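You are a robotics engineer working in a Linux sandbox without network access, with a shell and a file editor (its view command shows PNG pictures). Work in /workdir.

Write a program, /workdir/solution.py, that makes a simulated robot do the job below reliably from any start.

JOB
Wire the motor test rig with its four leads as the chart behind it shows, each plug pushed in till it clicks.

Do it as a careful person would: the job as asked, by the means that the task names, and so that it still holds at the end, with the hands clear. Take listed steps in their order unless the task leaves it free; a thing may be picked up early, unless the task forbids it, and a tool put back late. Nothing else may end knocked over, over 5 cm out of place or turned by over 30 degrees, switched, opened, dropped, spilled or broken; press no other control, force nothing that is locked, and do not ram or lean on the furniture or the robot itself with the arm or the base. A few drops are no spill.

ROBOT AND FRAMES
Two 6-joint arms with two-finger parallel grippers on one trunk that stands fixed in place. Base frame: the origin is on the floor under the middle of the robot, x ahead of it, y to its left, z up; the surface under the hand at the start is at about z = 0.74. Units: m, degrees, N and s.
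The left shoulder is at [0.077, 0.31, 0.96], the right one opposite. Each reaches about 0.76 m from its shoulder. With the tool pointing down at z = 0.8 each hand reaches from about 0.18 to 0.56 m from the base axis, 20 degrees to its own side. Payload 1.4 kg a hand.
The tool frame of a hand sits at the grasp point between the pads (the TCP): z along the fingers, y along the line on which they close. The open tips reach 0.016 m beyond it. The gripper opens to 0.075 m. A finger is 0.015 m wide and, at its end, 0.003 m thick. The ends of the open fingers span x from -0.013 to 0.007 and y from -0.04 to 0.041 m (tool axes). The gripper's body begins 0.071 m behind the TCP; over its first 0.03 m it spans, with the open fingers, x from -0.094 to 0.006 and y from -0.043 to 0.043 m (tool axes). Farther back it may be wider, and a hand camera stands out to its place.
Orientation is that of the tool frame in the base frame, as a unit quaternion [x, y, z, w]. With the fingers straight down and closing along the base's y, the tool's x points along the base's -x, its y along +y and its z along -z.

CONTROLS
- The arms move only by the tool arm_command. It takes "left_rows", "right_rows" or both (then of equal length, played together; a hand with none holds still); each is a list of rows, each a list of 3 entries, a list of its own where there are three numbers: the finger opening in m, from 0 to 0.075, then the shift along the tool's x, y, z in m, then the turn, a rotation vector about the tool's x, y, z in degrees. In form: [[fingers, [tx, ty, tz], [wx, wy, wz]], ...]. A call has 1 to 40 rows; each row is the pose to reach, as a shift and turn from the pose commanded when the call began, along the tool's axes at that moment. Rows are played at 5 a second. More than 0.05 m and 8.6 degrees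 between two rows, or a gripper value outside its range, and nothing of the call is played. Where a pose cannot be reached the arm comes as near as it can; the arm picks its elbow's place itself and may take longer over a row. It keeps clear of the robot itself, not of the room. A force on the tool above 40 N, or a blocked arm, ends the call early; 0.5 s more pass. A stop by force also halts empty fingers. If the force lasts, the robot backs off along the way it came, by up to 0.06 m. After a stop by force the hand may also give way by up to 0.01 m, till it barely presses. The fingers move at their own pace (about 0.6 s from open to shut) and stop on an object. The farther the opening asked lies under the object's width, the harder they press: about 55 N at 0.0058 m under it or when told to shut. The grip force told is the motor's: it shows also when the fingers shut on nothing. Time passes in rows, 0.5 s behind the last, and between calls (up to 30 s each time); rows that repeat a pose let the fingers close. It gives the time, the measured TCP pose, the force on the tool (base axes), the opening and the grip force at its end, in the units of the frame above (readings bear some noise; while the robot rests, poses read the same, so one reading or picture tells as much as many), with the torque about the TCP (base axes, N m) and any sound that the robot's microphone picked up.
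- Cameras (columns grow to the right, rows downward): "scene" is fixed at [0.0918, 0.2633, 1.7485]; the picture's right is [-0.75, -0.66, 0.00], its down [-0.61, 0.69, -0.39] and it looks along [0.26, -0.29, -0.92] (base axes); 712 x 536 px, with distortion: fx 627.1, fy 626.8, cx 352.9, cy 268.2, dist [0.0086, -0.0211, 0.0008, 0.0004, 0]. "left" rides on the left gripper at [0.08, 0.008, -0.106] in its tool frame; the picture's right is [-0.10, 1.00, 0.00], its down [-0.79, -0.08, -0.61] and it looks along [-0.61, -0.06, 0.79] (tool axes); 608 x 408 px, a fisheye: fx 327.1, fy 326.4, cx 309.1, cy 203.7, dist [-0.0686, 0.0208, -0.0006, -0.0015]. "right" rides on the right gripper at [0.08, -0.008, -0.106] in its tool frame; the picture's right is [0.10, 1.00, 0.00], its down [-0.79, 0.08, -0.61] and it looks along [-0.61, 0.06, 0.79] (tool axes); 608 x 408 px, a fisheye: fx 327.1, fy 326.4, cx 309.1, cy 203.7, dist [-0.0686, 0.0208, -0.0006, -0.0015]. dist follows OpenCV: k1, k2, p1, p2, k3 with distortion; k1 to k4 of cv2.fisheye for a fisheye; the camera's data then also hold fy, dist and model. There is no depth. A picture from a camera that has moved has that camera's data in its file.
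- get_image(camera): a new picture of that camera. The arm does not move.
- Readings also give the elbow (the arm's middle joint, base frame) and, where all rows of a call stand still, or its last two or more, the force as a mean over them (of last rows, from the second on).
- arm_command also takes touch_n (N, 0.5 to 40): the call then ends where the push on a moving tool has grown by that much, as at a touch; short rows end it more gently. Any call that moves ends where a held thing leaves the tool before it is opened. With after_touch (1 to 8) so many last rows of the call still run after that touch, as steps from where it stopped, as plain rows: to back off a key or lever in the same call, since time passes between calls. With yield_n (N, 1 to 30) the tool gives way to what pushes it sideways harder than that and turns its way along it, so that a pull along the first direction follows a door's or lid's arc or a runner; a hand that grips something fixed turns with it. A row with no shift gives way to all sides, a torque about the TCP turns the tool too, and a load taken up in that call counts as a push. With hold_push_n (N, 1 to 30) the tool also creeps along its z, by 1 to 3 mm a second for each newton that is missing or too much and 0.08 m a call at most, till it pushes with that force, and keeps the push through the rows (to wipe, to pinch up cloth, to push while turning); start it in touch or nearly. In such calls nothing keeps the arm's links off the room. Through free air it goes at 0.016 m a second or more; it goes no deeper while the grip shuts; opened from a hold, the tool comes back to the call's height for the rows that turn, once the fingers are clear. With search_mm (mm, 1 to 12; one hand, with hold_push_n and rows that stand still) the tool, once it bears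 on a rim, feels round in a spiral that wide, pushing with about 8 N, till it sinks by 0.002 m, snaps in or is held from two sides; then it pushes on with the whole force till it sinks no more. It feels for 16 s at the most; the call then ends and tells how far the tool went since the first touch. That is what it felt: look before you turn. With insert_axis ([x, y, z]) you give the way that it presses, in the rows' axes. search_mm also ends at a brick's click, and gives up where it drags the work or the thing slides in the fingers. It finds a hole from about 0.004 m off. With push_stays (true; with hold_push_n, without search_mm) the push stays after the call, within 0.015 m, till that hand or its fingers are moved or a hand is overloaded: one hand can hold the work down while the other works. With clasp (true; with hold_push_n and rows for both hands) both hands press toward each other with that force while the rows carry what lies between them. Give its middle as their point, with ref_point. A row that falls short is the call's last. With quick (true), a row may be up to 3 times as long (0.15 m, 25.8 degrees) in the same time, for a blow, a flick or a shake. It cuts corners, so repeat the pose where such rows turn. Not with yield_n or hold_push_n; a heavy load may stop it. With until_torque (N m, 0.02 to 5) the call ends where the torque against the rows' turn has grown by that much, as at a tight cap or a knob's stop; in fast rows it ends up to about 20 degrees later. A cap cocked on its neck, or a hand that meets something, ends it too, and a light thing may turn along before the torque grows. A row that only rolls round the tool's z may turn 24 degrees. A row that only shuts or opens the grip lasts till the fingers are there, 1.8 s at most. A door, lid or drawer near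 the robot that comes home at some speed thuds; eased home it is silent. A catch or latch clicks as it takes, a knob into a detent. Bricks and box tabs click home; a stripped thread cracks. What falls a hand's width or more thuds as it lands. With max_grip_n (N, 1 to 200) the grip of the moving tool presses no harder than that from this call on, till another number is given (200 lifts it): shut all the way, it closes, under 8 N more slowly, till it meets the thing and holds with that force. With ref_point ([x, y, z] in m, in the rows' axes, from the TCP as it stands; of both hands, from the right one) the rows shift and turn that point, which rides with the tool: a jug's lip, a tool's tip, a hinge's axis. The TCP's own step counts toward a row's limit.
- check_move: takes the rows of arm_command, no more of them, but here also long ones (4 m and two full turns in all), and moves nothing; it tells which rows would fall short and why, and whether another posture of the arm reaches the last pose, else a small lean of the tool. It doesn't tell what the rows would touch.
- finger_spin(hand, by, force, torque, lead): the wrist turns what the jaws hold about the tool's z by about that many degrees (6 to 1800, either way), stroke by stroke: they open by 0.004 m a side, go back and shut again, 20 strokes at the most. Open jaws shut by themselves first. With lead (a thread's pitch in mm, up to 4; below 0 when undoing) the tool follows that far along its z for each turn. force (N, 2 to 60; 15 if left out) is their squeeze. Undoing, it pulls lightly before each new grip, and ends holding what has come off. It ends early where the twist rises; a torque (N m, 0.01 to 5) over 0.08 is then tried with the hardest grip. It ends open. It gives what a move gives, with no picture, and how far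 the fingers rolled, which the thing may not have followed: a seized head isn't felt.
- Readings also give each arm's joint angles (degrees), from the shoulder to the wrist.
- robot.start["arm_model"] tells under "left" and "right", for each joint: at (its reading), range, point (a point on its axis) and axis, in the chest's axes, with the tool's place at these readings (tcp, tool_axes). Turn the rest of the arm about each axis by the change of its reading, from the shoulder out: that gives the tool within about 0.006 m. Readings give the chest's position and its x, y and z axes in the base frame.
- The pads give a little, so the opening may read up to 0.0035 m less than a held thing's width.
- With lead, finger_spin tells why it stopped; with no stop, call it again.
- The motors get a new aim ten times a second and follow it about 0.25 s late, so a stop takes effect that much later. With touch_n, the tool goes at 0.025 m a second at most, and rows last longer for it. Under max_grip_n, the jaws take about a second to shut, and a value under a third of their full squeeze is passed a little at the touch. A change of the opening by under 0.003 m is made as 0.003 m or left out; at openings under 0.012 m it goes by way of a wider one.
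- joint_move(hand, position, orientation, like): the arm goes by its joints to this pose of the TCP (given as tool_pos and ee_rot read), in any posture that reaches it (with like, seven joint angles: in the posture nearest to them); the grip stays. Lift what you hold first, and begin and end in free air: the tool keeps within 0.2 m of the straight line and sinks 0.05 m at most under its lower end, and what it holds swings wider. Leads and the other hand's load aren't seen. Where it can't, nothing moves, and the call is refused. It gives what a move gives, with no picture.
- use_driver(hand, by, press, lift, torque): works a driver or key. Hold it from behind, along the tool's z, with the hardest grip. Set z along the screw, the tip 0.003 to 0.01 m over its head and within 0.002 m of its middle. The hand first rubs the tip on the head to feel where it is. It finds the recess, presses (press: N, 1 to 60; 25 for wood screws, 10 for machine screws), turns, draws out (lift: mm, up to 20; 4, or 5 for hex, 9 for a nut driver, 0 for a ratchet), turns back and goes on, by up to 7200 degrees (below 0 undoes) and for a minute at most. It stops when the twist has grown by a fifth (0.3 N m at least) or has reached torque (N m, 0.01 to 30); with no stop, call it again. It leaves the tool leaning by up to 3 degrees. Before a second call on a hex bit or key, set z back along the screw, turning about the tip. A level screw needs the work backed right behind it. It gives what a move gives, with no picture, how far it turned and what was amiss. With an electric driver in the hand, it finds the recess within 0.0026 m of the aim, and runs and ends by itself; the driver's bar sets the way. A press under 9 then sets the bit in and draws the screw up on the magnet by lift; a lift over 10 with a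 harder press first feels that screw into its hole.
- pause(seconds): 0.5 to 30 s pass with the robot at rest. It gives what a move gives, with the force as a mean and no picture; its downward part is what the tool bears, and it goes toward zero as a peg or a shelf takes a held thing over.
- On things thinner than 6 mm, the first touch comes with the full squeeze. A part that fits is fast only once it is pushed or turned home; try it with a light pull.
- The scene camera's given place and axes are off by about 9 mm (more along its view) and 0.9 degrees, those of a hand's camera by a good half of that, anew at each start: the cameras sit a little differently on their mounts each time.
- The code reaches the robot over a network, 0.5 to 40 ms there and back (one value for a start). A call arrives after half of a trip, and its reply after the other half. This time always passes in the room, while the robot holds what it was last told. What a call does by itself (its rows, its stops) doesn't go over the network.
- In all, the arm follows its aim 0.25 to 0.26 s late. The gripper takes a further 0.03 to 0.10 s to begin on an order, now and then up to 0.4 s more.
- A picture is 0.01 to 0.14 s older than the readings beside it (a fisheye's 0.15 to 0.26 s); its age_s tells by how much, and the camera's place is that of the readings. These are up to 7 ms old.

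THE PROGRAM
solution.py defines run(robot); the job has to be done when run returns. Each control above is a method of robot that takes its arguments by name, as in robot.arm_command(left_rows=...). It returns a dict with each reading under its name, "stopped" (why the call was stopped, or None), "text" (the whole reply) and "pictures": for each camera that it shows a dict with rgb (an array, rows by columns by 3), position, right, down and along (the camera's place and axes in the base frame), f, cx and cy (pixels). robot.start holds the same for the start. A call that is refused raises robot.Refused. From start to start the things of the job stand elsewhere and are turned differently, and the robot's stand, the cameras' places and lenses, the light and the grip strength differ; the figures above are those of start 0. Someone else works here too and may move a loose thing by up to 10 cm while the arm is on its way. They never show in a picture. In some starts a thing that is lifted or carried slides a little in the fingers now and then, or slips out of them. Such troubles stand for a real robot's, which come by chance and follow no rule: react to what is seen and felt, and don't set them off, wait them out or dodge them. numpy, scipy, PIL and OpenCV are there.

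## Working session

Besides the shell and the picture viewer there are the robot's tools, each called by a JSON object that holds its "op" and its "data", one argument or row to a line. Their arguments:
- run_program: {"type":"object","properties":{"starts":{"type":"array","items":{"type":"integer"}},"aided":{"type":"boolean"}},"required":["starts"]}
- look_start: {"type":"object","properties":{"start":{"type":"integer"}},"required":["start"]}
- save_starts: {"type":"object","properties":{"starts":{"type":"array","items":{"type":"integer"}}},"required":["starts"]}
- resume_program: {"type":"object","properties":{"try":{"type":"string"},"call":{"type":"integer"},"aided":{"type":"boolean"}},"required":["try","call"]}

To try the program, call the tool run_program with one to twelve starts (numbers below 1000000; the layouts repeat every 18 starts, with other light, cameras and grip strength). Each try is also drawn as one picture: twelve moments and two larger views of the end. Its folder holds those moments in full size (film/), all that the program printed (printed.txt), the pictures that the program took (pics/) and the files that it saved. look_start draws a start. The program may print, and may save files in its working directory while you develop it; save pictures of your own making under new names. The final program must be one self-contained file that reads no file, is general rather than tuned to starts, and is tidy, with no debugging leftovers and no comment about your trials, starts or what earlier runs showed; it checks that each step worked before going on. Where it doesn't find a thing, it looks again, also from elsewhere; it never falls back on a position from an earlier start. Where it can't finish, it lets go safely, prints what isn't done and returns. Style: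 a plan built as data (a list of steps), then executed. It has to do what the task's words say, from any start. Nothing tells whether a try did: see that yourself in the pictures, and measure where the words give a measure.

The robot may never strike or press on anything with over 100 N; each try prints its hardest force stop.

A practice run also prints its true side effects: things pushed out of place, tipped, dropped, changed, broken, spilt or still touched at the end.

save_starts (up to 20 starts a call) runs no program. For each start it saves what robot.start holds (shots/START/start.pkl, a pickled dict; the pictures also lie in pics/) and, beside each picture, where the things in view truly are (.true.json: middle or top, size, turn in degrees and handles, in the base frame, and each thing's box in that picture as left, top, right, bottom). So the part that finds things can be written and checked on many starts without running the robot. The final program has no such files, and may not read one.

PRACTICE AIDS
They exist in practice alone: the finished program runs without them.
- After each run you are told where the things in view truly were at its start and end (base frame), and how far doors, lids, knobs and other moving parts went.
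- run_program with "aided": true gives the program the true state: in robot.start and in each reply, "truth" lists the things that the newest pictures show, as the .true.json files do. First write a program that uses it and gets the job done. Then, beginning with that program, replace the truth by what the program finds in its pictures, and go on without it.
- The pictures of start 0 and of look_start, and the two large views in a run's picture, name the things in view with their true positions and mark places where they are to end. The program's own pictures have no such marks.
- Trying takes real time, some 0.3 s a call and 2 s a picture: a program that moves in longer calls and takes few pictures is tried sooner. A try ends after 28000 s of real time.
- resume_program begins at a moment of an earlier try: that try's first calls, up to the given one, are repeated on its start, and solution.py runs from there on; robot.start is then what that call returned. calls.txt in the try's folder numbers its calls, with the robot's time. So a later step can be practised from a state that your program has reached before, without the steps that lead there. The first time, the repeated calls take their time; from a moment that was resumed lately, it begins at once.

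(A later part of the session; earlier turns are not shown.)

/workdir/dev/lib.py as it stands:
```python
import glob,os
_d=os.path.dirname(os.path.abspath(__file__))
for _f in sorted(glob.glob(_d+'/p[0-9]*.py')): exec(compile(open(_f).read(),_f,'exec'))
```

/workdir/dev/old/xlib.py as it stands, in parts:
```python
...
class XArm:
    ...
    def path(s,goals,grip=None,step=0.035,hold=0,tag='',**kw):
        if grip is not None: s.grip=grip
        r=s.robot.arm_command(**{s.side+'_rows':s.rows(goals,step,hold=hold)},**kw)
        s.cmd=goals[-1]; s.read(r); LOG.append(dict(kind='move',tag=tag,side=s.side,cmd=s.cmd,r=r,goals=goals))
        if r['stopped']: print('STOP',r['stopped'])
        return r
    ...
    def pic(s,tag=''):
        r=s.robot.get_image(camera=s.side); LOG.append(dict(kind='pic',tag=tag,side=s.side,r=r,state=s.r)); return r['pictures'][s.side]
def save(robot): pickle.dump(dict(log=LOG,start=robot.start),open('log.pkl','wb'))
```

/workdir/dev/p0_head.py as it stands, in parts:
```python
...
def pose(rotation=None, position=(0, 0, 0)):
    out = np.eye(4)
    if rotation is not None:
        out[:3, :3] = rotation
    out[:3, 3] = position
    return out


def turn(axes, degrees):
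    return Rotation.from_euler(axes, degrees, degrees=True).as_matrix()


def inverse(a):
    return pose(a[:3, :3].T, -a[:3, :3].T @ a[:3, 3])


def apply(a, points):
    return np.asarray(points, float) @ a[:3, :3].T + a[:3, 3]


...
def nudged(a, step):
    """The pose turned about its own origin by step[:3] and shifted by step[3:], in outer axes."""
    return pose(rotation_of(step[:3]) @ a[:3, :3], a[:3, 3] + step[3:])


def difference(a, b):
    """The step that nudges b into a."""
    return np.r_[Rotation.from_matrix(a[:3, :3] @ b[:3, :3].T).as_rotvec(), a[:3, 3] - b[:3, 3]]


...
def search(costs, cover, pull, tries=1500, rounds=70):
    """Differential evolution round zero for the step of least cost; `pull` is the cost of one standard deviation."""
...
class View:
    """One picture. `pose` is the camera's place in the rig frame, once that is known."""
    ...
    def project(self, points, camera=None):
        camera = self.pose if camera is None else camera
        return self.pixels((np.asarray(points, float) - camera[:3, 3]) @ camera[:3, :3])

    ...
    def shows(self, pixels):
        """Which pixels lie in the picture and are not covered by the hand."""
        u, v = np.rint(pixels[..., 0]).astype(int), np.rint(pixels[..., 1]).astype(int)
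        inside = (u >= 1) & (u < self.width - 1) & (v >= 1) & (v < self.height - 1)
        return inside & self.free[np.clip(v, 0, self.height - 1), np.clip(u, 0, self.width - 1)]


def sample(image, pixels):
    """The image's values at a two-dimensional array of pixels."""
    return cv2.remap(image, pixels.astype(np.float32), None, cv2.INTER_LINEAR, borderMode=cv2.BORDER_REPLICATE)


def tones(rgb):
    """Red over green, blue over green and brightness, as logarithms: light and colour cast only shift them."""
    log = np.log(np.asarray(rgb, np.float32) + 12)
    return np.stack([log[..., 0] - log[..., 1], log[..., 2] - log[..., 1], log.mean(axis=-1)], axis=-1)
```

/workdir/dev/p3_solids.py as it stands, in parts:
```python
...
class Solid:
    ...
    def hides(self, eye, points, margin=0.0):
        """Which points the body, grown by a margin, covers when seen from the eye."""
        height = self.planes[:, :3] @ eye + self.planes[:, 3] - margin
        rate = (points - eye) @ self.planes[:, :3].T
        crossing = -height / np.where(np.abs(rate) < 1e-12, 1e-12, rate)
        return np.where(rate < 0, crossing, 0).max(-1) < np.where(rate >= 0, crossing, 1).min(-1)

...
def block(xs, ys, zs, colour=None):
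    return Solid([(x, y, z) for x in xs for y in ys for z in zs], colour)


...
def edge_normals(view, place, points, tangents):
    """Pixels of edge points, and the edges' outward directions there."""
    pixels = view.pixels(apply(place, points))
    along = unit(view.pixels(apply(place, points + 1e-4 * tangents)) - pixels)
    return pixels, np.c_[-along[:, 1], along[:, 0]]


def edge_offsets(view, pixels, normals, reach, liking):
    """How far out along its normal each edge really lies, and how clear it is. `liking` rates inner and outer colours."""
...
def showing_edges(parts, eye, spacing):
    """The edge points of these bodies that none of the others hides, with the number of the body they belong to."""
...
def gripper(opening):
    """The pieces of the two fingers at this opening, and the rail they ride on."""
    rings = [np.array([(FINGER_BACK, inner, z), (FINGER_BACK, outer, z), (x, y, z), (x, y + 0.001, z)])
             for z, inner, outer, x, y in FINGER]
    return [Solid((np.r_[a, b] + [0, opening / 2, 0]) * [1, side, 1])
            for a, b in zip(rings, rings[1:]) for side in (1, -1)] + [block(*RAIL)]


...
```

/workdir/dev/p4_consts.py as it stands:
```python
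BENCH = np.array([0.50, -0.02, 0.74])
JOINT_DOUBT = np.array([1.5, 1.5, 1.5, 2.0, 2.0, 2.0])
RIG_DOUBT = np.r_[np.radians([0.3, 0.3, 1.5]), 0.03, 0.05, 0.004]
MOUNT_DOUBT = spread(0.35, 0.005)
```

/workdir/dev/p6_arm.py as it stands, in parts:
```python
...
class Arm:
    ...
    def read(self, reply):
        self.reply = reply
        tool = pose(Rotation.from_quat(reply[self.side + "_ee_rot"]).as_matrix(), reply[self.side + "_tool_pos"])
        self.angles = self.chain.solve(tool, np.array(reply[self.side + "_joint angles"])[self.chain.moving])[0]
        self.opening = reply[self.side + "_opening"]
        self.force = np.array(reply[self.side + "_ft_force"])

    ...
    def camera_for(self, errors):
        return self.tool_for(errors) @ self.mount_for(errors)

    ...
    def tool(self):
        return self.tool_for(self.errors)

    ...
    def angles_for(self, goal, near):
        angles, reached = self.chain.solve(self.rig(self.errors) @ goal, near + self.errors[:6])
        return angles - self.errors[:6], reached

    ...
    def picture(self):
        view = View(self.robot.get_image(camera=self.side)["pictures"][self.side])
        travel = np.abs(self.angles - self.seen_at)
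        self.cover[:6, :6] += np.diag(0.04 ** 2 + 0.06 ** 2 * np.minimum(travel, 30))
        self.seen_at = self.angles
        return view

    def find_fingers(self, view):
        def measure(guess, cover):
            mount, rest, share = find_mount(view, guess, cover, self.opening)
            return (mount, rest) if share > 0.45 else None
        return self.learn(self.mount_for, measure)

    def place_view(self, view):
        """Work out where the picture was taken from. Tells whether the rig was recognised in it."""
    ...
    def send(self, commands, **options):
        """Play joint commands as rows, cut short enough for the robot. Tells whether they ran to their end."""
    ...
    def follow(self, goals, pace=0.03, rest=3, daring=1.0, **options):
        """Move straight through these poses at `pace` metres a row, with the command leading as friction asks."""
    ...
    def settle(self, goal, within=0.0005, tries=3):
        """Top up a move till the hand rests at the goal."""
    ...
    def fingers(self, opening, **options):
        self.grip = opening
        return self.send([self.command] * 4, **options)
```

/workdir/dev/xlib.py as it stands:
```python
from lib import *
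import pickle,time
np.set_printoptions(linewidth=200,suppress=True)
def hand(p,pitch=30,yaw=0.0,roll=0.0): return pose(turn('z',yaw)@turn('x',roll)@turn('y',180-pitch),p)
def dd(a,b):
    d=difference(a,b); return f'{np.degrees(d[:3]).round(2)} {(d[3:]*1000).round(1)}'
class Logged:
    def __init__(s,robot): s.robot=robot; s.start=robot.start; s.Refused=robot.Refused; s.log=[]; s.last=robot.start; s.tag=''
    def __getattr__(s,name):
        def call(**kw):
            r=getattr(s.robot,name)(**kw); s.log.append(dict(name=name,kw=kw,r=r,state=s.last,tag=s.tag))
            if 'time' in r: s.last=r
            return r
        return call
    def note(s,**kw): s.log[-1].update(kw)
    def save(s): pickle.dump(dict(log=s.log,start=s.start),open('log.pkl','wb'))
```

View /workdir/view/a.png

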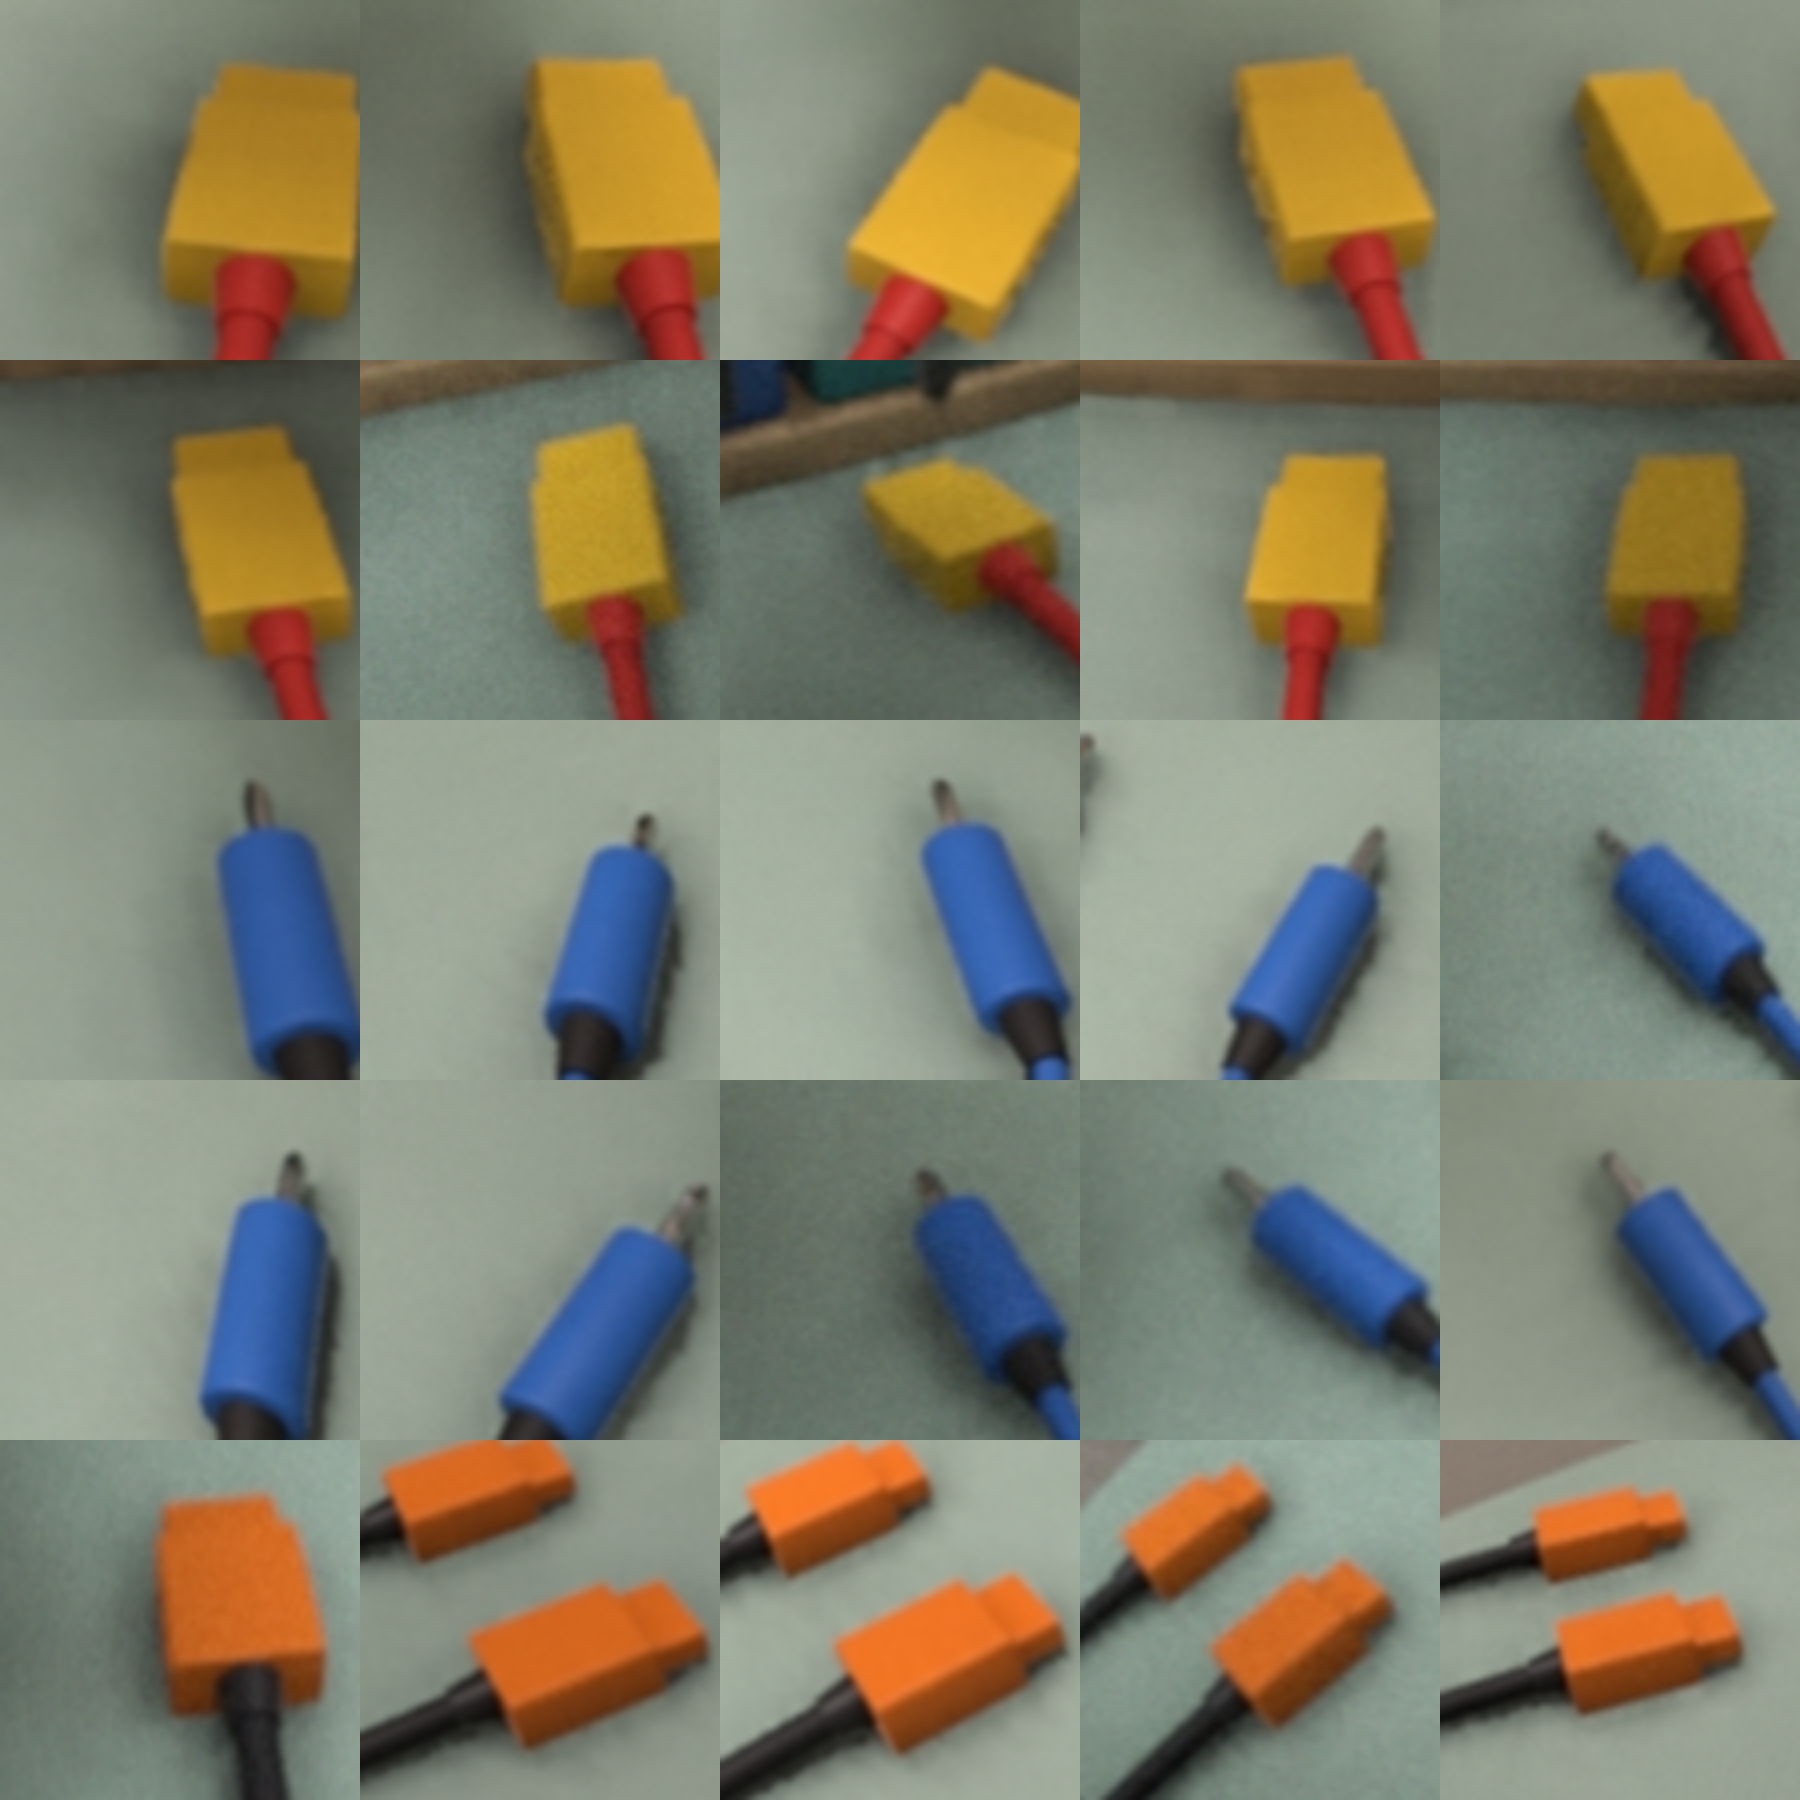

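```bash
cd /workdir/dev; mv p4_consts.py p5_zconsts.py; cat > p4_plugs.py <<'E'
# ---------------------------------------------------------------- the plugs
# Plug frame: the origin on the axis where the nose leaves the body, x along the nose, z across the flat side.

@dataclass(frozen=True)
class Kind:
    """A kind of lead: its plugs' tone, and the length, width and height of their body, nose and cord sleeve."""
    name: str
    tone: tuple
    round: bool
    body: tuple
    nose: tuple
    sleeve: tuple


RED = Kind("red", (0.22, -1.10), False, (0.026, 0.020, 0.0105), (0.012, 0.0175, 0.008), (0.008, 0.0076, 0.0062))
BLUE = Kind("blue", (-0.58, 0.56), True, (0.026, 0.0115, 0.0115), (0.014, 0.0035, 0.0035), (0.010, 0.008, 0.005))
BLACK = Kind("black", (0.68, -0.92), False, (0.026, 0.020, 0.0105), (0.012, 0.016, 0.006), (0.008, 0.0076, 0.0062))


@lru_cache(None)
def plug_parts(kind):
    """Body, nose and sleeve."""
    (length, width, height), (nose, nose_width, nose_height), (sleeve, thick, thin) = kind.body, kind.nose, kind.sleeve
    sleeve = rod([(-length, thick / 2), (-length - sleeve, thin / 2)])
    if kind.round:
        return [rod([(-length, width / 2), (0, width / 2)]),
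                rod([(0, nose_width / 2), (nose - 0.002, nose_width / 2), (nose, nose_width / 5)]), sleeve]
    return [block((-length, 0), (-width / 2, width / 2), (-height / 2, height / 2)),
            block((0, nose), (-nose_width / 2, nose_width / 2), (-nose_height / 2, nose_height / 2)), sleeve]


def likeness(rgb, tone):
    return np.exp(-((tones(rgb)[..., :2] - np.float32(tone)) ** 2).sum(-1) / 0.33 ** 2)


def plug_edges(view, camera, kind, place, hand):
    """The edges of a plug that the camera can see. `hand` is None, or the opening of the fingers that hold it."""
    points, tangents, outline, part = showing_edges(plug_parts(kind), apply(inverse(place), camera[:3, 3]), 0.001)
    pixels = view.project(apply(place, points), camera)
    use = part < 2
    if hand is None:
        use &= view.shows(pixels)
    else:
        use &= ~np.any([piece.hides(camera[:3, 3], apply(place, points), -0.0003)
                        for piece in gripper(round(hand, 4))[:4]], axis=0)
    return points[use], tangents[use], outline[use], (part[use] == 1) & kind.round


def rough_plug(view, camera, kind, guess, cover, hand=None):
    """Search round the guess for the pose at which the plug's outline parts its colour from the rest."""
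    points, tangents, outline, metal = plug_edges(view, camera, kind, guess, hand)
    points, tangents = points[outline & ~metal], tangents[outline & ~metal]
    if len(points) < 10:
        return guess
    image = cv2.GaussianBlur(likeness(view.rgb, kind.tone), (0, 0), 1.2)
    normals = edge_normals(view, inverse(camera) @ guess, points, tangents)[1]

    def costs(steps):
        turned = np.einsum("nij,pj->npi", Rotation.from_rotvec(steps[:, :3]).as_matrix() @ guess[:3, :3], points)
        pixels = view.project(turned + guess[:3, 3] + steps[:, None, 3:], camera)
        return (sample(image, pixels + 2 * normals) - sample(image, pixels - 2 * normals)).mean(1)

    return nudged(guess, search(costs, cover, 0.002, 400, 25)[0])


def plug_evidence(view, camera, kind, place, reach, hand):
    """The plug's edge points, the pixels where they are found, the edges' normals and how much each one counts."""
    points, tangents, outline, metal = plug_edges(view, camera, kind, place, hand)
    if not len(points):
        return points, np.zeros((0, 2)), np.zeros((0, 2)), np.zeros(0)
    pixels, normals = edge_normals(view, inverse(camera) @ place, points, tangents)
    density = np.linalg.norm(view.project(apply(place, points + 0.001 * tangents), camera) - pixels, axis=1)

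    def liking(inner, outer):
        inside, outside = likeness(inner, kind.tone) ** 0.5, likeness(outer, kind.tone)
        return np.where(metal[:, None], 0, inside * np.where(outline[:, None], 1 - 0.6 * outside, outside))

    offsets, clarity = edge_offsets(view, pixels, normals, reach, liking)
    return points, pixels + normals * offsets[:, None], normals, np.clip(clarity / 8 - 0.3, 0, 1) * np.sqrt(density / 2.5)


def fine_plug(view, camera, kind, guess, cover, place, hand=None):
    """Refine `place` on the plug's edges: pose, covariance, and the share of the edges that are where they should be."""
    for reach in (4, 2, 2):
        points, found, normals, weight = plug_evidence(view, camera, kind, place, reach, hand)
        if weight.sum() < 5:
            return guess, cover, 0.0

        def errors(step):
            return ((view.project(apply(nudged(guess, step), points), camera) - found) * normals).sum(1, keepdims=True)

        step, rest = fit(lambda step: errors(step) * weight[:, None] / 0.6, difference(place, guess), cover, 0.3 * reach)
        place = nudged(guess, step)
    return place, rest, float(np.mean((weight > 0.15) & (np.abs(errors(step)[:, 0]) < 0.8)))


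E
cat >> xlib.py <<'E'
def overlay(v,camera,kind,place,hand=None,size=100,z=4):
    c=v.project(apply(place,[-0.01,0,0]),camera)
    im=cv2.resize(cv2.getRectSubPix(np.clip(v.rgb,0,255).astype(np.uint8),(size,size),tuple(c)),None,fx=z,fy=z,interpolation=cv2.INTER_CUBIC)
    p=plug_edges(v,camera,kind,place,hand)[0]
    for u in v.project(apply(place,p),camera): 
        u=np.rint((u-c+(size-1)/2+0.5)*z-0.5).astype(int)
        if (u>=0).all() and (u<size*z-1).all(): im[u[1]:u[1]+2,u[0]:u[0]+2]=(255,0,255)
    return np.ascontiguousarray(im[::-1,::-1,::-1])
def sheet(T,n,name='/workdir/view/a.png'):
    T=list(T)
    while len(T)%n: T.append(T[0]*0)
    cv2.imwrite(name,np.vstack([np.hstack(T[k:k+n]) for k in range(0,len(T),n)]))
E
cat > t16.py <<'E'
from xlib import *
V=pickle.load(open('views005.pkl','rb'))
O=np.array([0.487,-0.035,0.74])
T=[]; out=[]
for kind,c,yaw in ((RED,[0.392,-0.221,0.745],-7),(RED,[0.436,0.068,0.745],3),(RED,[0.438,0.01,0.745],3),(BLUE,[0.379,-0.152,0.746],8),(BLUE,[0.37,-0.094,0.746],8),(BLACK,[0.361,0.147,0.745],-19),(BLACK,[0.38,0.202,0.745],-20)):
    c=np.array(c)-O; cand=[]; c[2]=kind.body[2]/2
    g=pose(turn('z',yaw),c)@pose(None,[0.011,0,0])
    for v in V:
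        p=v.project(c)
        if v.shows(p) and 40<p[0]<568 and 40<p[1]<368: cand.append((np.linalg.norm(v.pose[:3,3]-c),v,p))
    cand.sort(key=lambda t:t[0])
    cov=np.diag(np.r_[np.radians([0.5,0.5,5]),0.006,0.006,0.0005]**2)
    for k,(d,v,p) in enumerate(cand[:10]):
        t=time.time(); r=rough_plug(v,v.pose,kind,g,cov); f,rest,sh=fine_plug(v,v.pose,kind,g,cov,r)
        if k<3: print(kind.name,round(d,3),dd(f,g),round(sh,2),round(time.time()-t,2))
        if k<4: T.append(overlay(v,v.pose,kind,f,z=3))
        out.append((kind.name,v,f,sh))
sheet(T,6); pickle.dump(out,open('plugs005.pkl','wb'))
E
python t16.py
```

```text
red 0.159 [ 0.19  0.96 -0.22] [ -4.  -10.8  -0.1] 0.76 0.07
red 0.161 [ 0.07  0.55 -1.39] [ -3.  -10.8  -1.4] 0.69 0.07
red 0.177 [0.4  0.47 0.4 ] [ -1.7 -10.4  -1.2] 0.64 0.07
red 0.194 [0.24 0.27 0.12] [ -4.4 -10.9  -0.1] 0.64 0.07
red 0.218 [0.21 0.29 0.08] [ -3.6 -11.   -0.8] 0.62 0.07
red 0.22 [ 0.11  0.38 -1.97] [-4.1 -9.8 -0.8] 0.61 0.07
red 0.204 [-0.18  0.3  -1.37] [ -3.1 -10.5  -0.7] 0.72 0.07
red 0.209 [ 0.28  0.26 -0.02] [ -3.5 -12.   -0.8] 0.64 0.07
red 0.212 [-0.13  0.42 -0.32] [ -3.4 -10.5  -0.4] 0.6 0.07
blue 0.143 [ 0.18 -0.63  0.51] [ -5.  -11.1   0. ] 0.65 0.06
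blue 0.166 [ 0.05 -0.38  0.61] [ -4.4 -12.2   0.2] 0.61 0.06
blue 0.168 [ 0.13 -0.45  0.4 ] [ -4.  -10.6   0. ] 0.64 0.06
blue 0.155 [-0.   -0.14  0.79] [ -4.6 -13.4   0.6] 0.64 0.05
blue 0.161 [-0.08 -0.3   0.28] [ -2.7 -12.6  -0.2] 0.59 0.05
blue 0.174 [ 0.07 -0.42  0.15] [ -5.3 -10.   -0.2] 0.59 0.05
black 0.18 [-0.15  0.6  -1.81] [-1.6 -8.3 -1.3] 0.57 0.07
black 0.229 [ 0.24 -0.17 -0.4 ] [ -4.1 -12.6  -0.8] 0.48 0.07
black 0.231 [ 0.25 -0.22 -0.39] [ -4.3 -13.6  -0.8] 0.48 0.07
black 0.184 [0.3  0.8  0.67] [-1.3 -9.5 -0.9] 0.42 0.07
black 0.237 [-0.1   0.27 -0.02] [ -1.6 -11.5  -0.7] 0.49 0.07
black 0.24 [0.02 0.2  0.83] [ -2.8 -11.9  -0.7] 0.46 0.07
```

View /workdir/view/a.png

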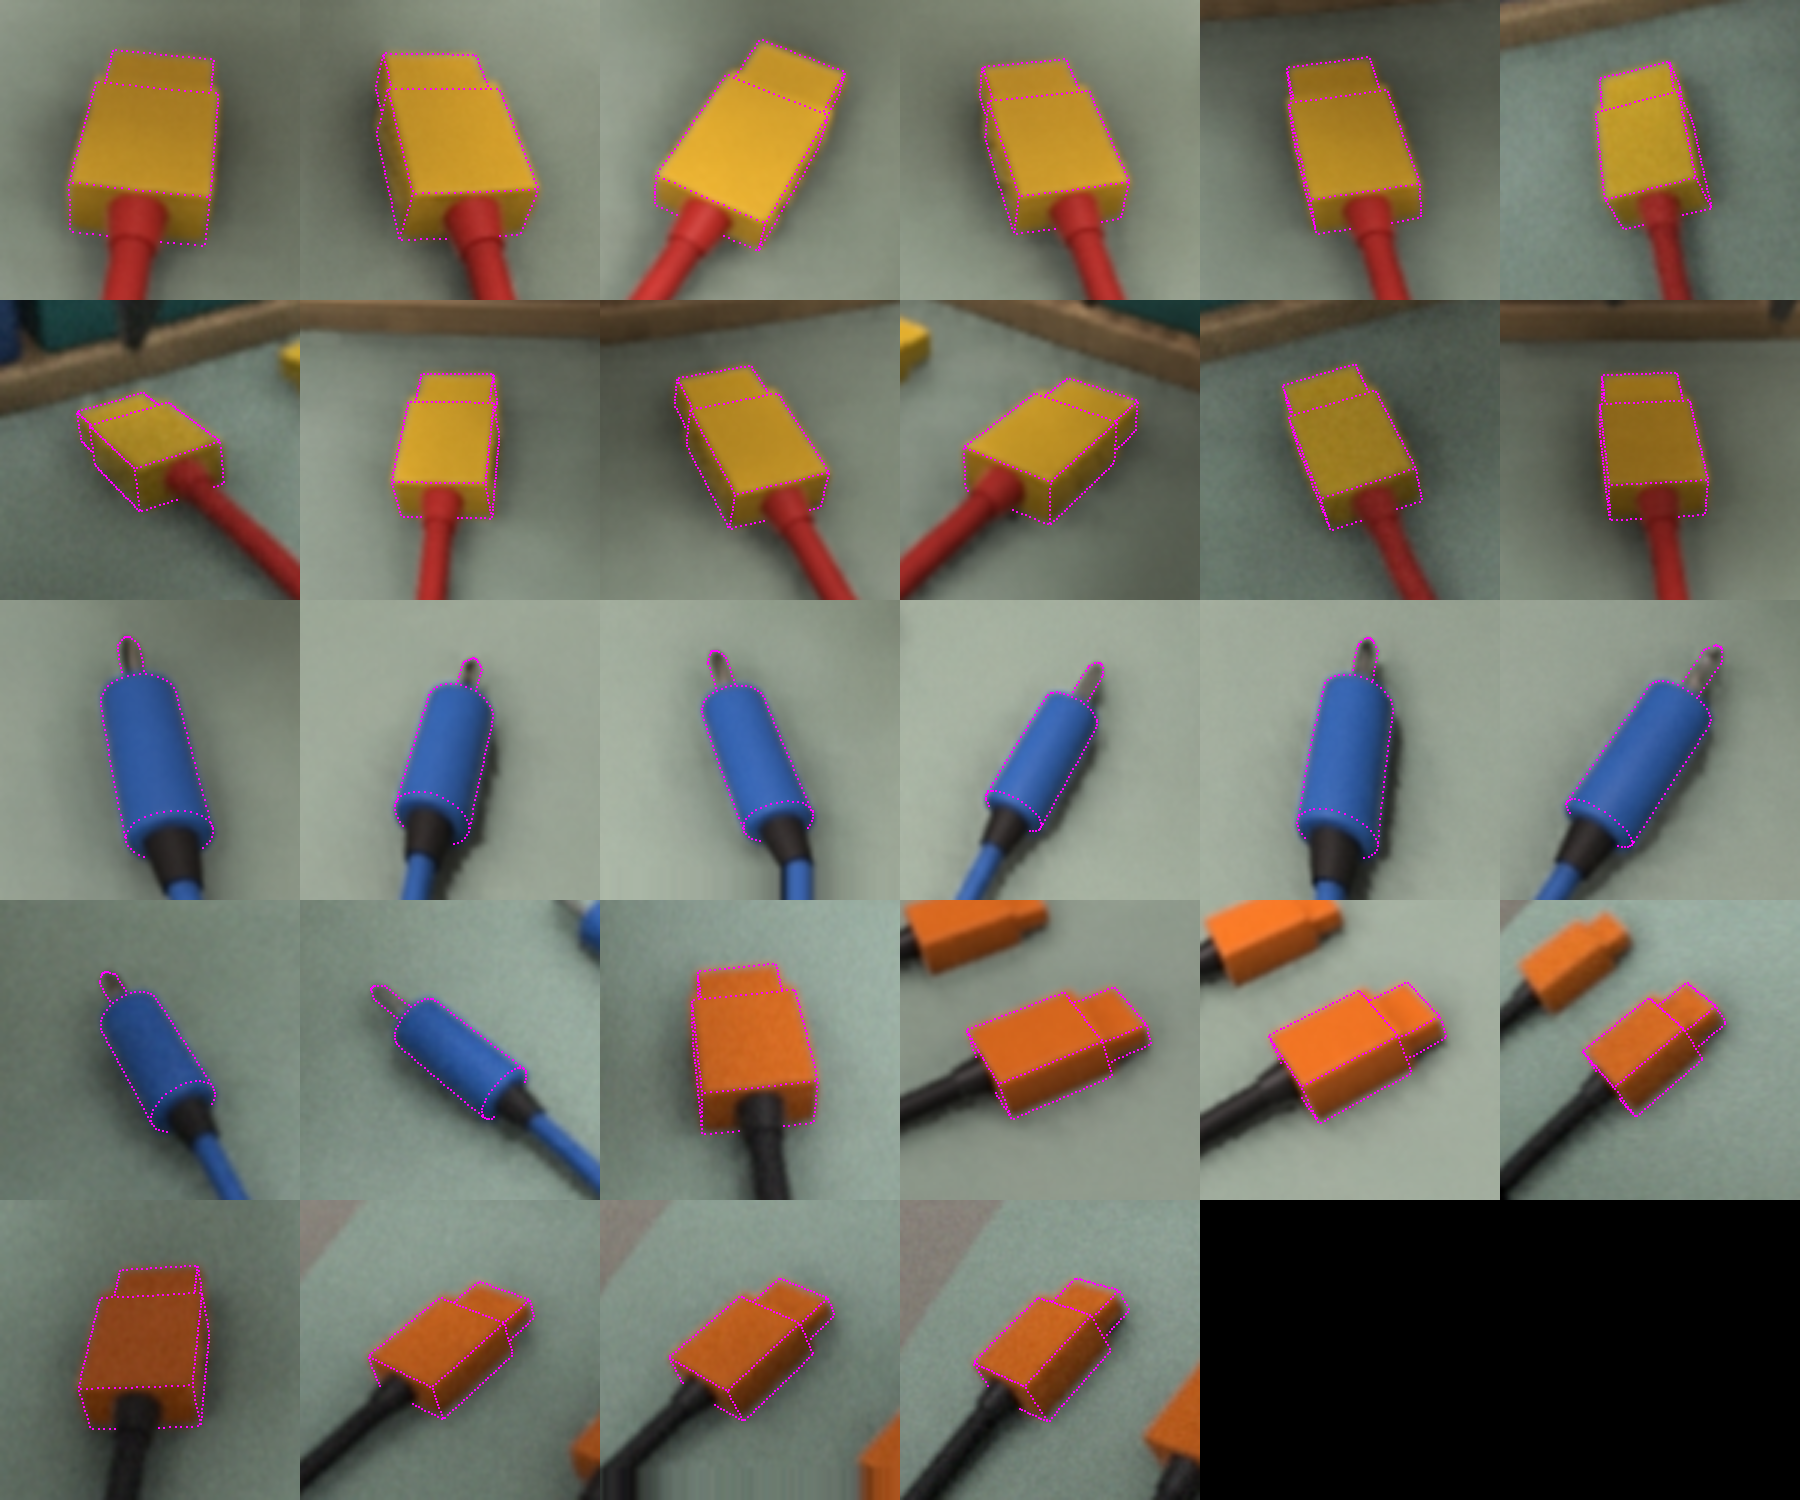

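```bash
cd /workdir; cat >> dev/xlib.py <<'E'
ORIGIN=np.array([0.490,-0.024,0.74])
LYING=np.diag(np.r_[np.radians([0.5,0.5,5]),0.004,0.004,0.0005]**2)
def truth_plugs(r): return [t for t in r.get('truth',[]) if 'plug' in t['name']]
def look(A):
    v=A.picture(); g=A.camera_for(A.errors); ok=A.place_view(v); A.robot.note(errors=A.errors.copy(),pose=v.pose,mount=A.mount,marks=len(v.marks))
    print('   look',ok,len(v.marks),dd(v.pose,g)); return v
def lying(v,kind,g,cov=LYING):
    f,rest,sh=fine_plug(v,v.pose,kind,g,cov,rough_plug(v,v.pose,kind,g,cov)); print('   plug',dd(f,g),round(sh,2)); return f
def held(A,v,kind,g):
    cov=np.diag(np.r_[np.radians([1.5,4,1.5]),0.002,0.0007,0.002]**2)
    f,rest,sh=fine_plug(v,A.mount,kind,g,cov,rough_plug(v,A.mount,kind,g,cov,A.opening),A.opening); print('   held',dd(f,g),round(sh,2))
    A.robot.note(held=f,kind=kind.name); return f
def grasp_of(kind,pitch=35): return hand([-0.0235,0,0.0182-kind.body[2]/2],pitch)
def shift(p,x=0,y=0,z=0): return pose(None,[x,y,z])@p
def pick(A,kind,c,yaw,v):
    c=np.array(c)-ORIGIN; c[2]=kind.body[2]/2
    p=lying(v,kind,pose(turn('z',yaw),c)@pose(None,[0.011,0,0])); G=grasp_of(kind)
    A.grip=0.04; A.follow([shift(p@G,z=0.03)],rest=5); v=look(A); p=lying(v,kind,p)
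    A.follow([shift(p@G,z=0.003)],pace=0.008,rest=4); print('down',dd(A.tool,p@G),A.force); v=look(A); p=lying(v,kind,p)
    A.settle(p@G); print('settled',dd(A.tool,p@G),A.force); v=look(A)
    h=inverse(A.tool)@p; A.fingers(0.0); A.fingers(0.0); print('grip',A.opening,A.reply[A.side+'_gripper_force']); v=look(A); h=held(A,v,kind,h)
    A.follow([shift(A.tool,z=0.05)],pace=0.015,rest=4); v=look(A); h=held(A,v,kind,h)
    return h
def sock(name,x=0): return pose(None,[x,SOCKETS[name],SOCKET_HEIGHT])
def sound(r): return [l for l in r['text'].split('\n') if not l.startswith(('left','right','chest','time'))]
E
cat > solution.py <<'E'
import sys; sys.path.insert(0,'/workdir/dev')
from xlib import *
def run(robot):
    robot=Logged(robot)
    try: work(robot)
    finally: robot.save()
def work(robot):
    A=Arm(robot,'right'); kind=RED
    A.grip=0.04; A.follow([hand([-0.16,-0.15,0.18],8)],rest=6)
    v=A.picture(); print(A.find_fingers(v),A.place_view(v))
    h=pick(A,kind,[0.392,-0.221,0.745],-7,v)
    S='DRIVER POWER'; n=kind.nose[0]
    A.follow([shift(sock(S,-n-0.03)@inverse(h),z=0.02),sock(S,-n-0.02)@inverse(h)],pace=0.02,rest=5); v=look(A); h=held(A,v,kind,h)
    A.follow([sock(S,-n-0.008)@inverse(h)],pace=0.004,rest=3); v=look(A); h=held(A,v,kind,h); print('at',dd(A.tool@h,sock(S)))
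    A.settle(sock(S,-n-0.003)@inverse(h)); v=look(A); h=held(A,v,kind,h); print('at',dd(A.tool@h,sock(S)))
    q0=A.angles_for(sock(S,-n-0.003)@inverse(h),A.angles)[0]; lead=A.command-q0
    for x in (-0.010,-0.006,-0.002,0.002,0.008,0.014,0.020,0.028,0.036):
        q=A.angles_for(sock(S,x)@inverse(h),A.angles)[0]
        A.send([q+lead]*3); print('x',x,'lead',(A.command-A.angles).round(2),A.force,A.reply['right_wrist_torque'],sound(A.reply))
        v=look(A); h2=held(A,v,kind,h); print('   at',dd(A.tool@h2,sock(S)))
        if A.reply['stopped'] or 'click' in A.reply['text']: break
    A.follow([A.tool],rest=2)
    A.fingers(0.035); v=look(A)
    A.follow([shift(A.tool,x=-0.01,z=0.06)],rest=4); v=look(A)
E
```

```text
(no output)
```

{"op": "run_program", "data": {
  "starts": [0],
  "aided": true
}}

```text
start 0: the program ran to its end; ended at 41 s after 46 calls; force stops 0; side effects: none; picture: runs/006_start0/film.png
truly, at the start (base frame, m): red lead middle [0.333, 0.035, 0.743]; red lead plug middle [0.436, 0.068, 0.745], turned -87.0 degrees; red lead plug middle [0.438, 0.01, 0.745], turned -87.0 degrees; red lead middle [0.285, -0.237, 0.743]; red lead plug middle [0.392, -0.221, 0.745], turned -97.0 degrees; red lead plug middle [0.385, -0.279, 0.745], turned -97.0 degrees; blue lead middle [0.269, -0.138, 0.743]; blue lead plug middle [0.37, -0.094, 0.746], turned -82.0 degrees; blue lead plug middle [0.379, -0.152, 0.746], turned -82.0 degrees; black lead middle [0.272, 0.209, 0.743]; black lead plug middle [0.38, 0.202, 0.745], turned -110.0 degrees; black lead plug middle [0.361, 0.147, 0.745], turned -109.0 degrees; arm board middle [0.397, -0.425, 0.748], turned -90.0 degrees; orange motor arm middle [0.3, -0.423, 0.771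], turned -88.0 degrees; blue motor arm middle [0.365, -0.423, 0.771], turned -89.0 degrees; orange motor arm middle [0.429, -0.423, 0.771], turned -91.0 degrees
truly, at the end (base frame, m): red lead middle [0.333, 0.035, 0.743]; red lead plug middle [0.436, 0.068, 0.745], turned -87.0 degrees; red lead plug middle [0.438, 0.01, 0.745], turned -87.0 degrees; red lead middle [0.347, -0.134, 0.752]; red lead plug middle [0.469, -0.104, 0.777], turned -91.0 degrees; red lead plug middle [0.4, -0.248, 0.746], turned -138.0 degrees; blue lead middle [0.269, -0.138, 0.743]; blue lead plug middle [0.37, -0.094, 0.746], turned -82.0 degrees; blue lead plug middle [0.379, -0.152, 0.746], turned -82.0 degrees; black lead middle [0.272, 0.209, 0.743]; black lead plug middle [0.38, 0.202, 0.745], turned -110.0 degrees; black lead plug middle [0.361, 0.147, 0.745], turned -109.0 degrees; arm board middle [0.397, -0.425, 0.748], turned -90.0 degrees; blue motor arm middle [0.494, -0.423, 0.771], turned -92.0 degrees; orange motor arm middle [0.429, -0.423, 0.771], turned -91.0 degrees; blue motor arm middle [0.365, -0.423, 0.771], turned -89.0 degrees
   held [-0.43 -0.28 -0.32] [-0.1  0.  -0.3] 0.61
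at [ 0.05 -0.19  0.82] [-22.8   1.5   1.6]
   look True 8 [-0.07  0.1  -0.21] [ 0.3 -1.3 -0.7]
   held [ 0.33 -1.12  0.17] [ 0.4 -0.  -1. ] 0.72
at [-0.05 -1.07 -0.61] [-15.1  -1.    1. ]
x -0.01 lead [-0.06 -0.76  0.03 -0.55 -0.49 -0.54] [ 0.6  1.4 -1.3] [-0.02, 0.0, -0.08] []
   look True 8 [-0.04 -0.02  0.18] [-0.3  0.6  0.2]
   held [ 0.02 -0.06  0.03] [ 0.1 -0.1 -0.2] 0.72
   at [-0.15 -1.14 -0.25] [-15.   -1.3   1. ]
x -0.006 lead [-0.38 -0.2  -0.85 -0.34 -0.48 -0.46] [-4.3 -1.3 -0.9] [0.03, -0.1, -0.11] []
   look True 8 [ 0.02 -0.01  0.06] [-0.2  0.3  0.1]
   held [-0.12  0.01  0.  ] [ 0.1 -0.  -0.2] 0.68
   at [-0.09 -0.96  0.13] [-15.1  -1.3   1.1]
x -0.002 lead [-0.34  0.35 -1.43 -0.62  0.28 -0.5 ] [-7.  -2.2 -0.1] [0.04, -0.06, -0.07] []
   look True 8 [-0.01  0.01  0.03] [-0.1  0.   0.2]
   held [-0.19 -0.05  0.15] [ 0.1 -0.1 -0.1] 0.7
   at [ 0.46 -0.39  0.32] [-14.9  -1.3   1.2]
x 0.002 lead [-0.51  0.71 -1.74 -1.2   0.36 -0.61] [-9.5 -3.   0.9] [0.02, -0.08, -0.11] []
   look True 8 [0.   0.01 0.04] [-0.2  0.1  0.1]
   held [-0.22  0.23  0.13] [ 0.1 -0.   0. ] 0.7
   at [0.34 0.37 0.46] [-14.6  -1.3   1.2]
x 0.008 lead [-0.79  1.14 -1.97 -2.35  0.41 -0.64] [-11.7  -3.5   1.8] [0.05, -0.09, -0.16] []
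   look True 8 [ 0.09  0.04 -0.02] [-0.3  0.2  0.1]
   held [-0.14  0.42 -0.13] [0.1 0.  0.3] 0.67
   at [-0.19  1.46  0.85] [-13.9  -1.3   1.2]
x 0.014 lead [-1.    1.51 -2.13 -3.45  0.66 -0.62] [-13.1  -4.1   4.2] [0.05, -0.18, -0.09] []
   look True 8 [0.06 0.01 0.04] [-0.1  0.2  0.1]
   held [-0.11  1.13  0.05] [0.2 0.1 0.6] 0.69
   at [-0.4   3.01  1.08] [-12.7  -0.8   1.1]
x 0.02 lead [-1.16  1.93 -2.27 -4.77  1.1  -0.65] [-14.6  -4.5   4.8] [0.04, -0.19, -0.13] []
   look True 8 [-0.01  0.03  0.04] [-0.2  0.   0.1]
   held [-0.61  1.22 -0.35] [-0.   0.3  1.1] 0.69
   at [-0.4   4.24  2.02] [-12.1  -0.7   1.1]
x 0.028 lead [-1.27  2.15 -1.79 -7.33  1.78 -0.63] [-17.1  -4.3   7.5] [0.12, -0.25, -0.16] []
   look True 9 [ 0.07  0.06 -0.02] [-0.4  0.1  0.2]
   held [-0.43  0.82  0.12] [-0.3  0.2  1.2] 0.68
   at [-0.56  5.81  1.87] [-11.5  -0.9   1.4]
x 0.036 lead [-1.68  2.73 -2.47 -8.53  1.74 -0.99] [-19.9  -4.6   9.2] [0.13, -0.23, -0.13] []
   look True 8 [-0.07  0.03  0.05] [-0.   0.2  0.1]
   held [-0.45 -0.32  0.23] [-0.6  0.2  1.1] 0.64
   at [-1.06  5.77  1.93] [-11.1  -0.8   1.2]
   look True 9 [-0.01  0.06 -0.02] [-0.  -0.3 -0.2]
   look True 19 [-0.03 -0.12 -0.4 ] [ 2.1 -1.7 -1.2]
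```

```bash
cd /workdir/dev; head -32 ../runs/006_start0/printed.txt; cat > show.py <<'E'
import sys
from xlib import *
run=sys.argv[1]; D=pickle.load(open(glob.glob(f'../runs/{run}_*/log.pkl')[0],'rb'))
P=[e for e in D['log'] if e['name']=='get_image']
idx=eval(sys.argv[2]) if len(sys.argv)>2 else range(len(P)); full=len(sys.argv)>3 and sys.argv[3]=='full'
T=[]
for i in idx:
    e=P[i]; h=e['kw']['camera']; v=View(e['r']['pictures'][h])
    if full: im=np.ascontiguousarray(v.rgb.astype(np.uint8)[::-1,::-1,::-1]) if h!='scene' else cv2.resize(v.rgb.astype(np.uint8)[...,::-1],(608,408))
    elif 'held' in e:
        kind={k.name:k for k in(RED,BLUE,BLACK)}[e['kind']]; im=overlay(v,e['mount'],kind,e['held'],e['state'][h+'_opening'],size=130,z=3)
    else: im=np.ascontiguousarray(cv2.resize(v.rgb.astype(np.uint8)[110:240,250:380],None,fx=3,fy=3,interpolation=cv2.INTER_CUBIC)[::-1,::-1,::-1])
    cv2.putText(im,f"{i} {e.get('tag','')}",(5,20),0,0.6,(255,255,255),2); T.append(im)
sheet(T,3 if full else 4)
E
python show.py 006 "[1,2,3,4,5,6,7,8,13,15,17,18]"
```

```text
True True
   plug [ 0.09  0.18 -0.47] [-0.2  0.2 -0.1] 0.56
   look True 11 [ 0.17 -0.23  0.29] [ 2.5  0.8 -1.9]
   plug [0.07 0.3  0.1 ] [-0.6  0.2 -1. ] 0.59
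down [ 0.12 -0.37  0.18] [3.7 1.2 5.2] [0.5 1.9 4.3]
   look True 11 [ 0.   -0.03 -0.02] [ 0.1 -0.1  0.2]
   plug [-0.07  0.16 -0.77] [ 0.5 -0.2 -0.4] 0.51
settled [ 0.09 -0.08  0.18] [2.9 1.8 1.6] [ 1.   0.8 -4.9]
   look True 11 [-0.1   0.15 -0.36] [-0.  -1.  -0.4]
grip 0.0198 55.7
   look True 12 [-0.05  0.   -0.05] [ 0.3 -0.4 -0.1]
   held [0.43 0.09 0.1 ] [ 0.1 -0.1  0.1] 0.59
   look True 12 [0.01 0.   0.06] [-0.3 -0.  -0.3]
   held [ 0.48 -0.11 -0.05] [-0.2 -0.1  0.4] 0.61
   look True 5 [-0.34  0.15  0.28] [-1.9 -0.5  0.4]
   held [-1.39 -0.14 -0.37] [ 0.7  0.2 -1.1] 0.64
   look True 8 [ 0.1  -0.04  0.19] [-0.1 -0.  -0. ]
   held [-0.43 -0.28 -0.32] [-0.1  0.  -0.3] 0.61
at [ 0.05 -0.19  0.82] [-22.8   1.5   1.6]
   look True 8 [-0.07  0.1  -0.21] [ 0.3 -1.3 -0.7]
   held [ 0.33 -1.12  0.17] [ 0.4 -0.  -1. ] 0.72
at [-0.05 -1.07 -0.61] [-15.1  -1.    1. ]
x -0.01 lead [-0.06 -0.76  0.03 -0.55 -0.49 -0.54] [ 0.6  1.4 -1.3] [-0.02, 0.0, -0.08] []
   look True 8 [-0.04 -0.02  0.18] [-0.3  0.6  0.2]
   held [ 0.02 -0.06  0.03] [ 0.1 -0.1 -0.2] 0.72
   at [-0.15 -1.14 -0.25] [-15.   -1.3   1. ]
x -0.006 lead [-0.38 -0.2  -0.85 -0.34 -0.48 -0.46] [-4.3 -1.3 -0.9] [0.03, -0.1, -0.11] []
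   look True 8 [ 0.02 -0.01  0.06] [-0.2  0.3  0.1]
   held [-0.12  0.01  0.  ] [ 0.1 -0.  -0.2] 0.68
   at [-0.09 -0.96  0.13] [-15.1  -1.3   1.1]
x -0.002 lead [-0.34  0.35 -1.43 -0.62  0.28 -0.5 ] [-7.  -2.2 -0.1] [0.04, -0.06, -0.07] []
   look True 8 [-0.01  0.01  0.03] [-0.1  0.   0.2]
```

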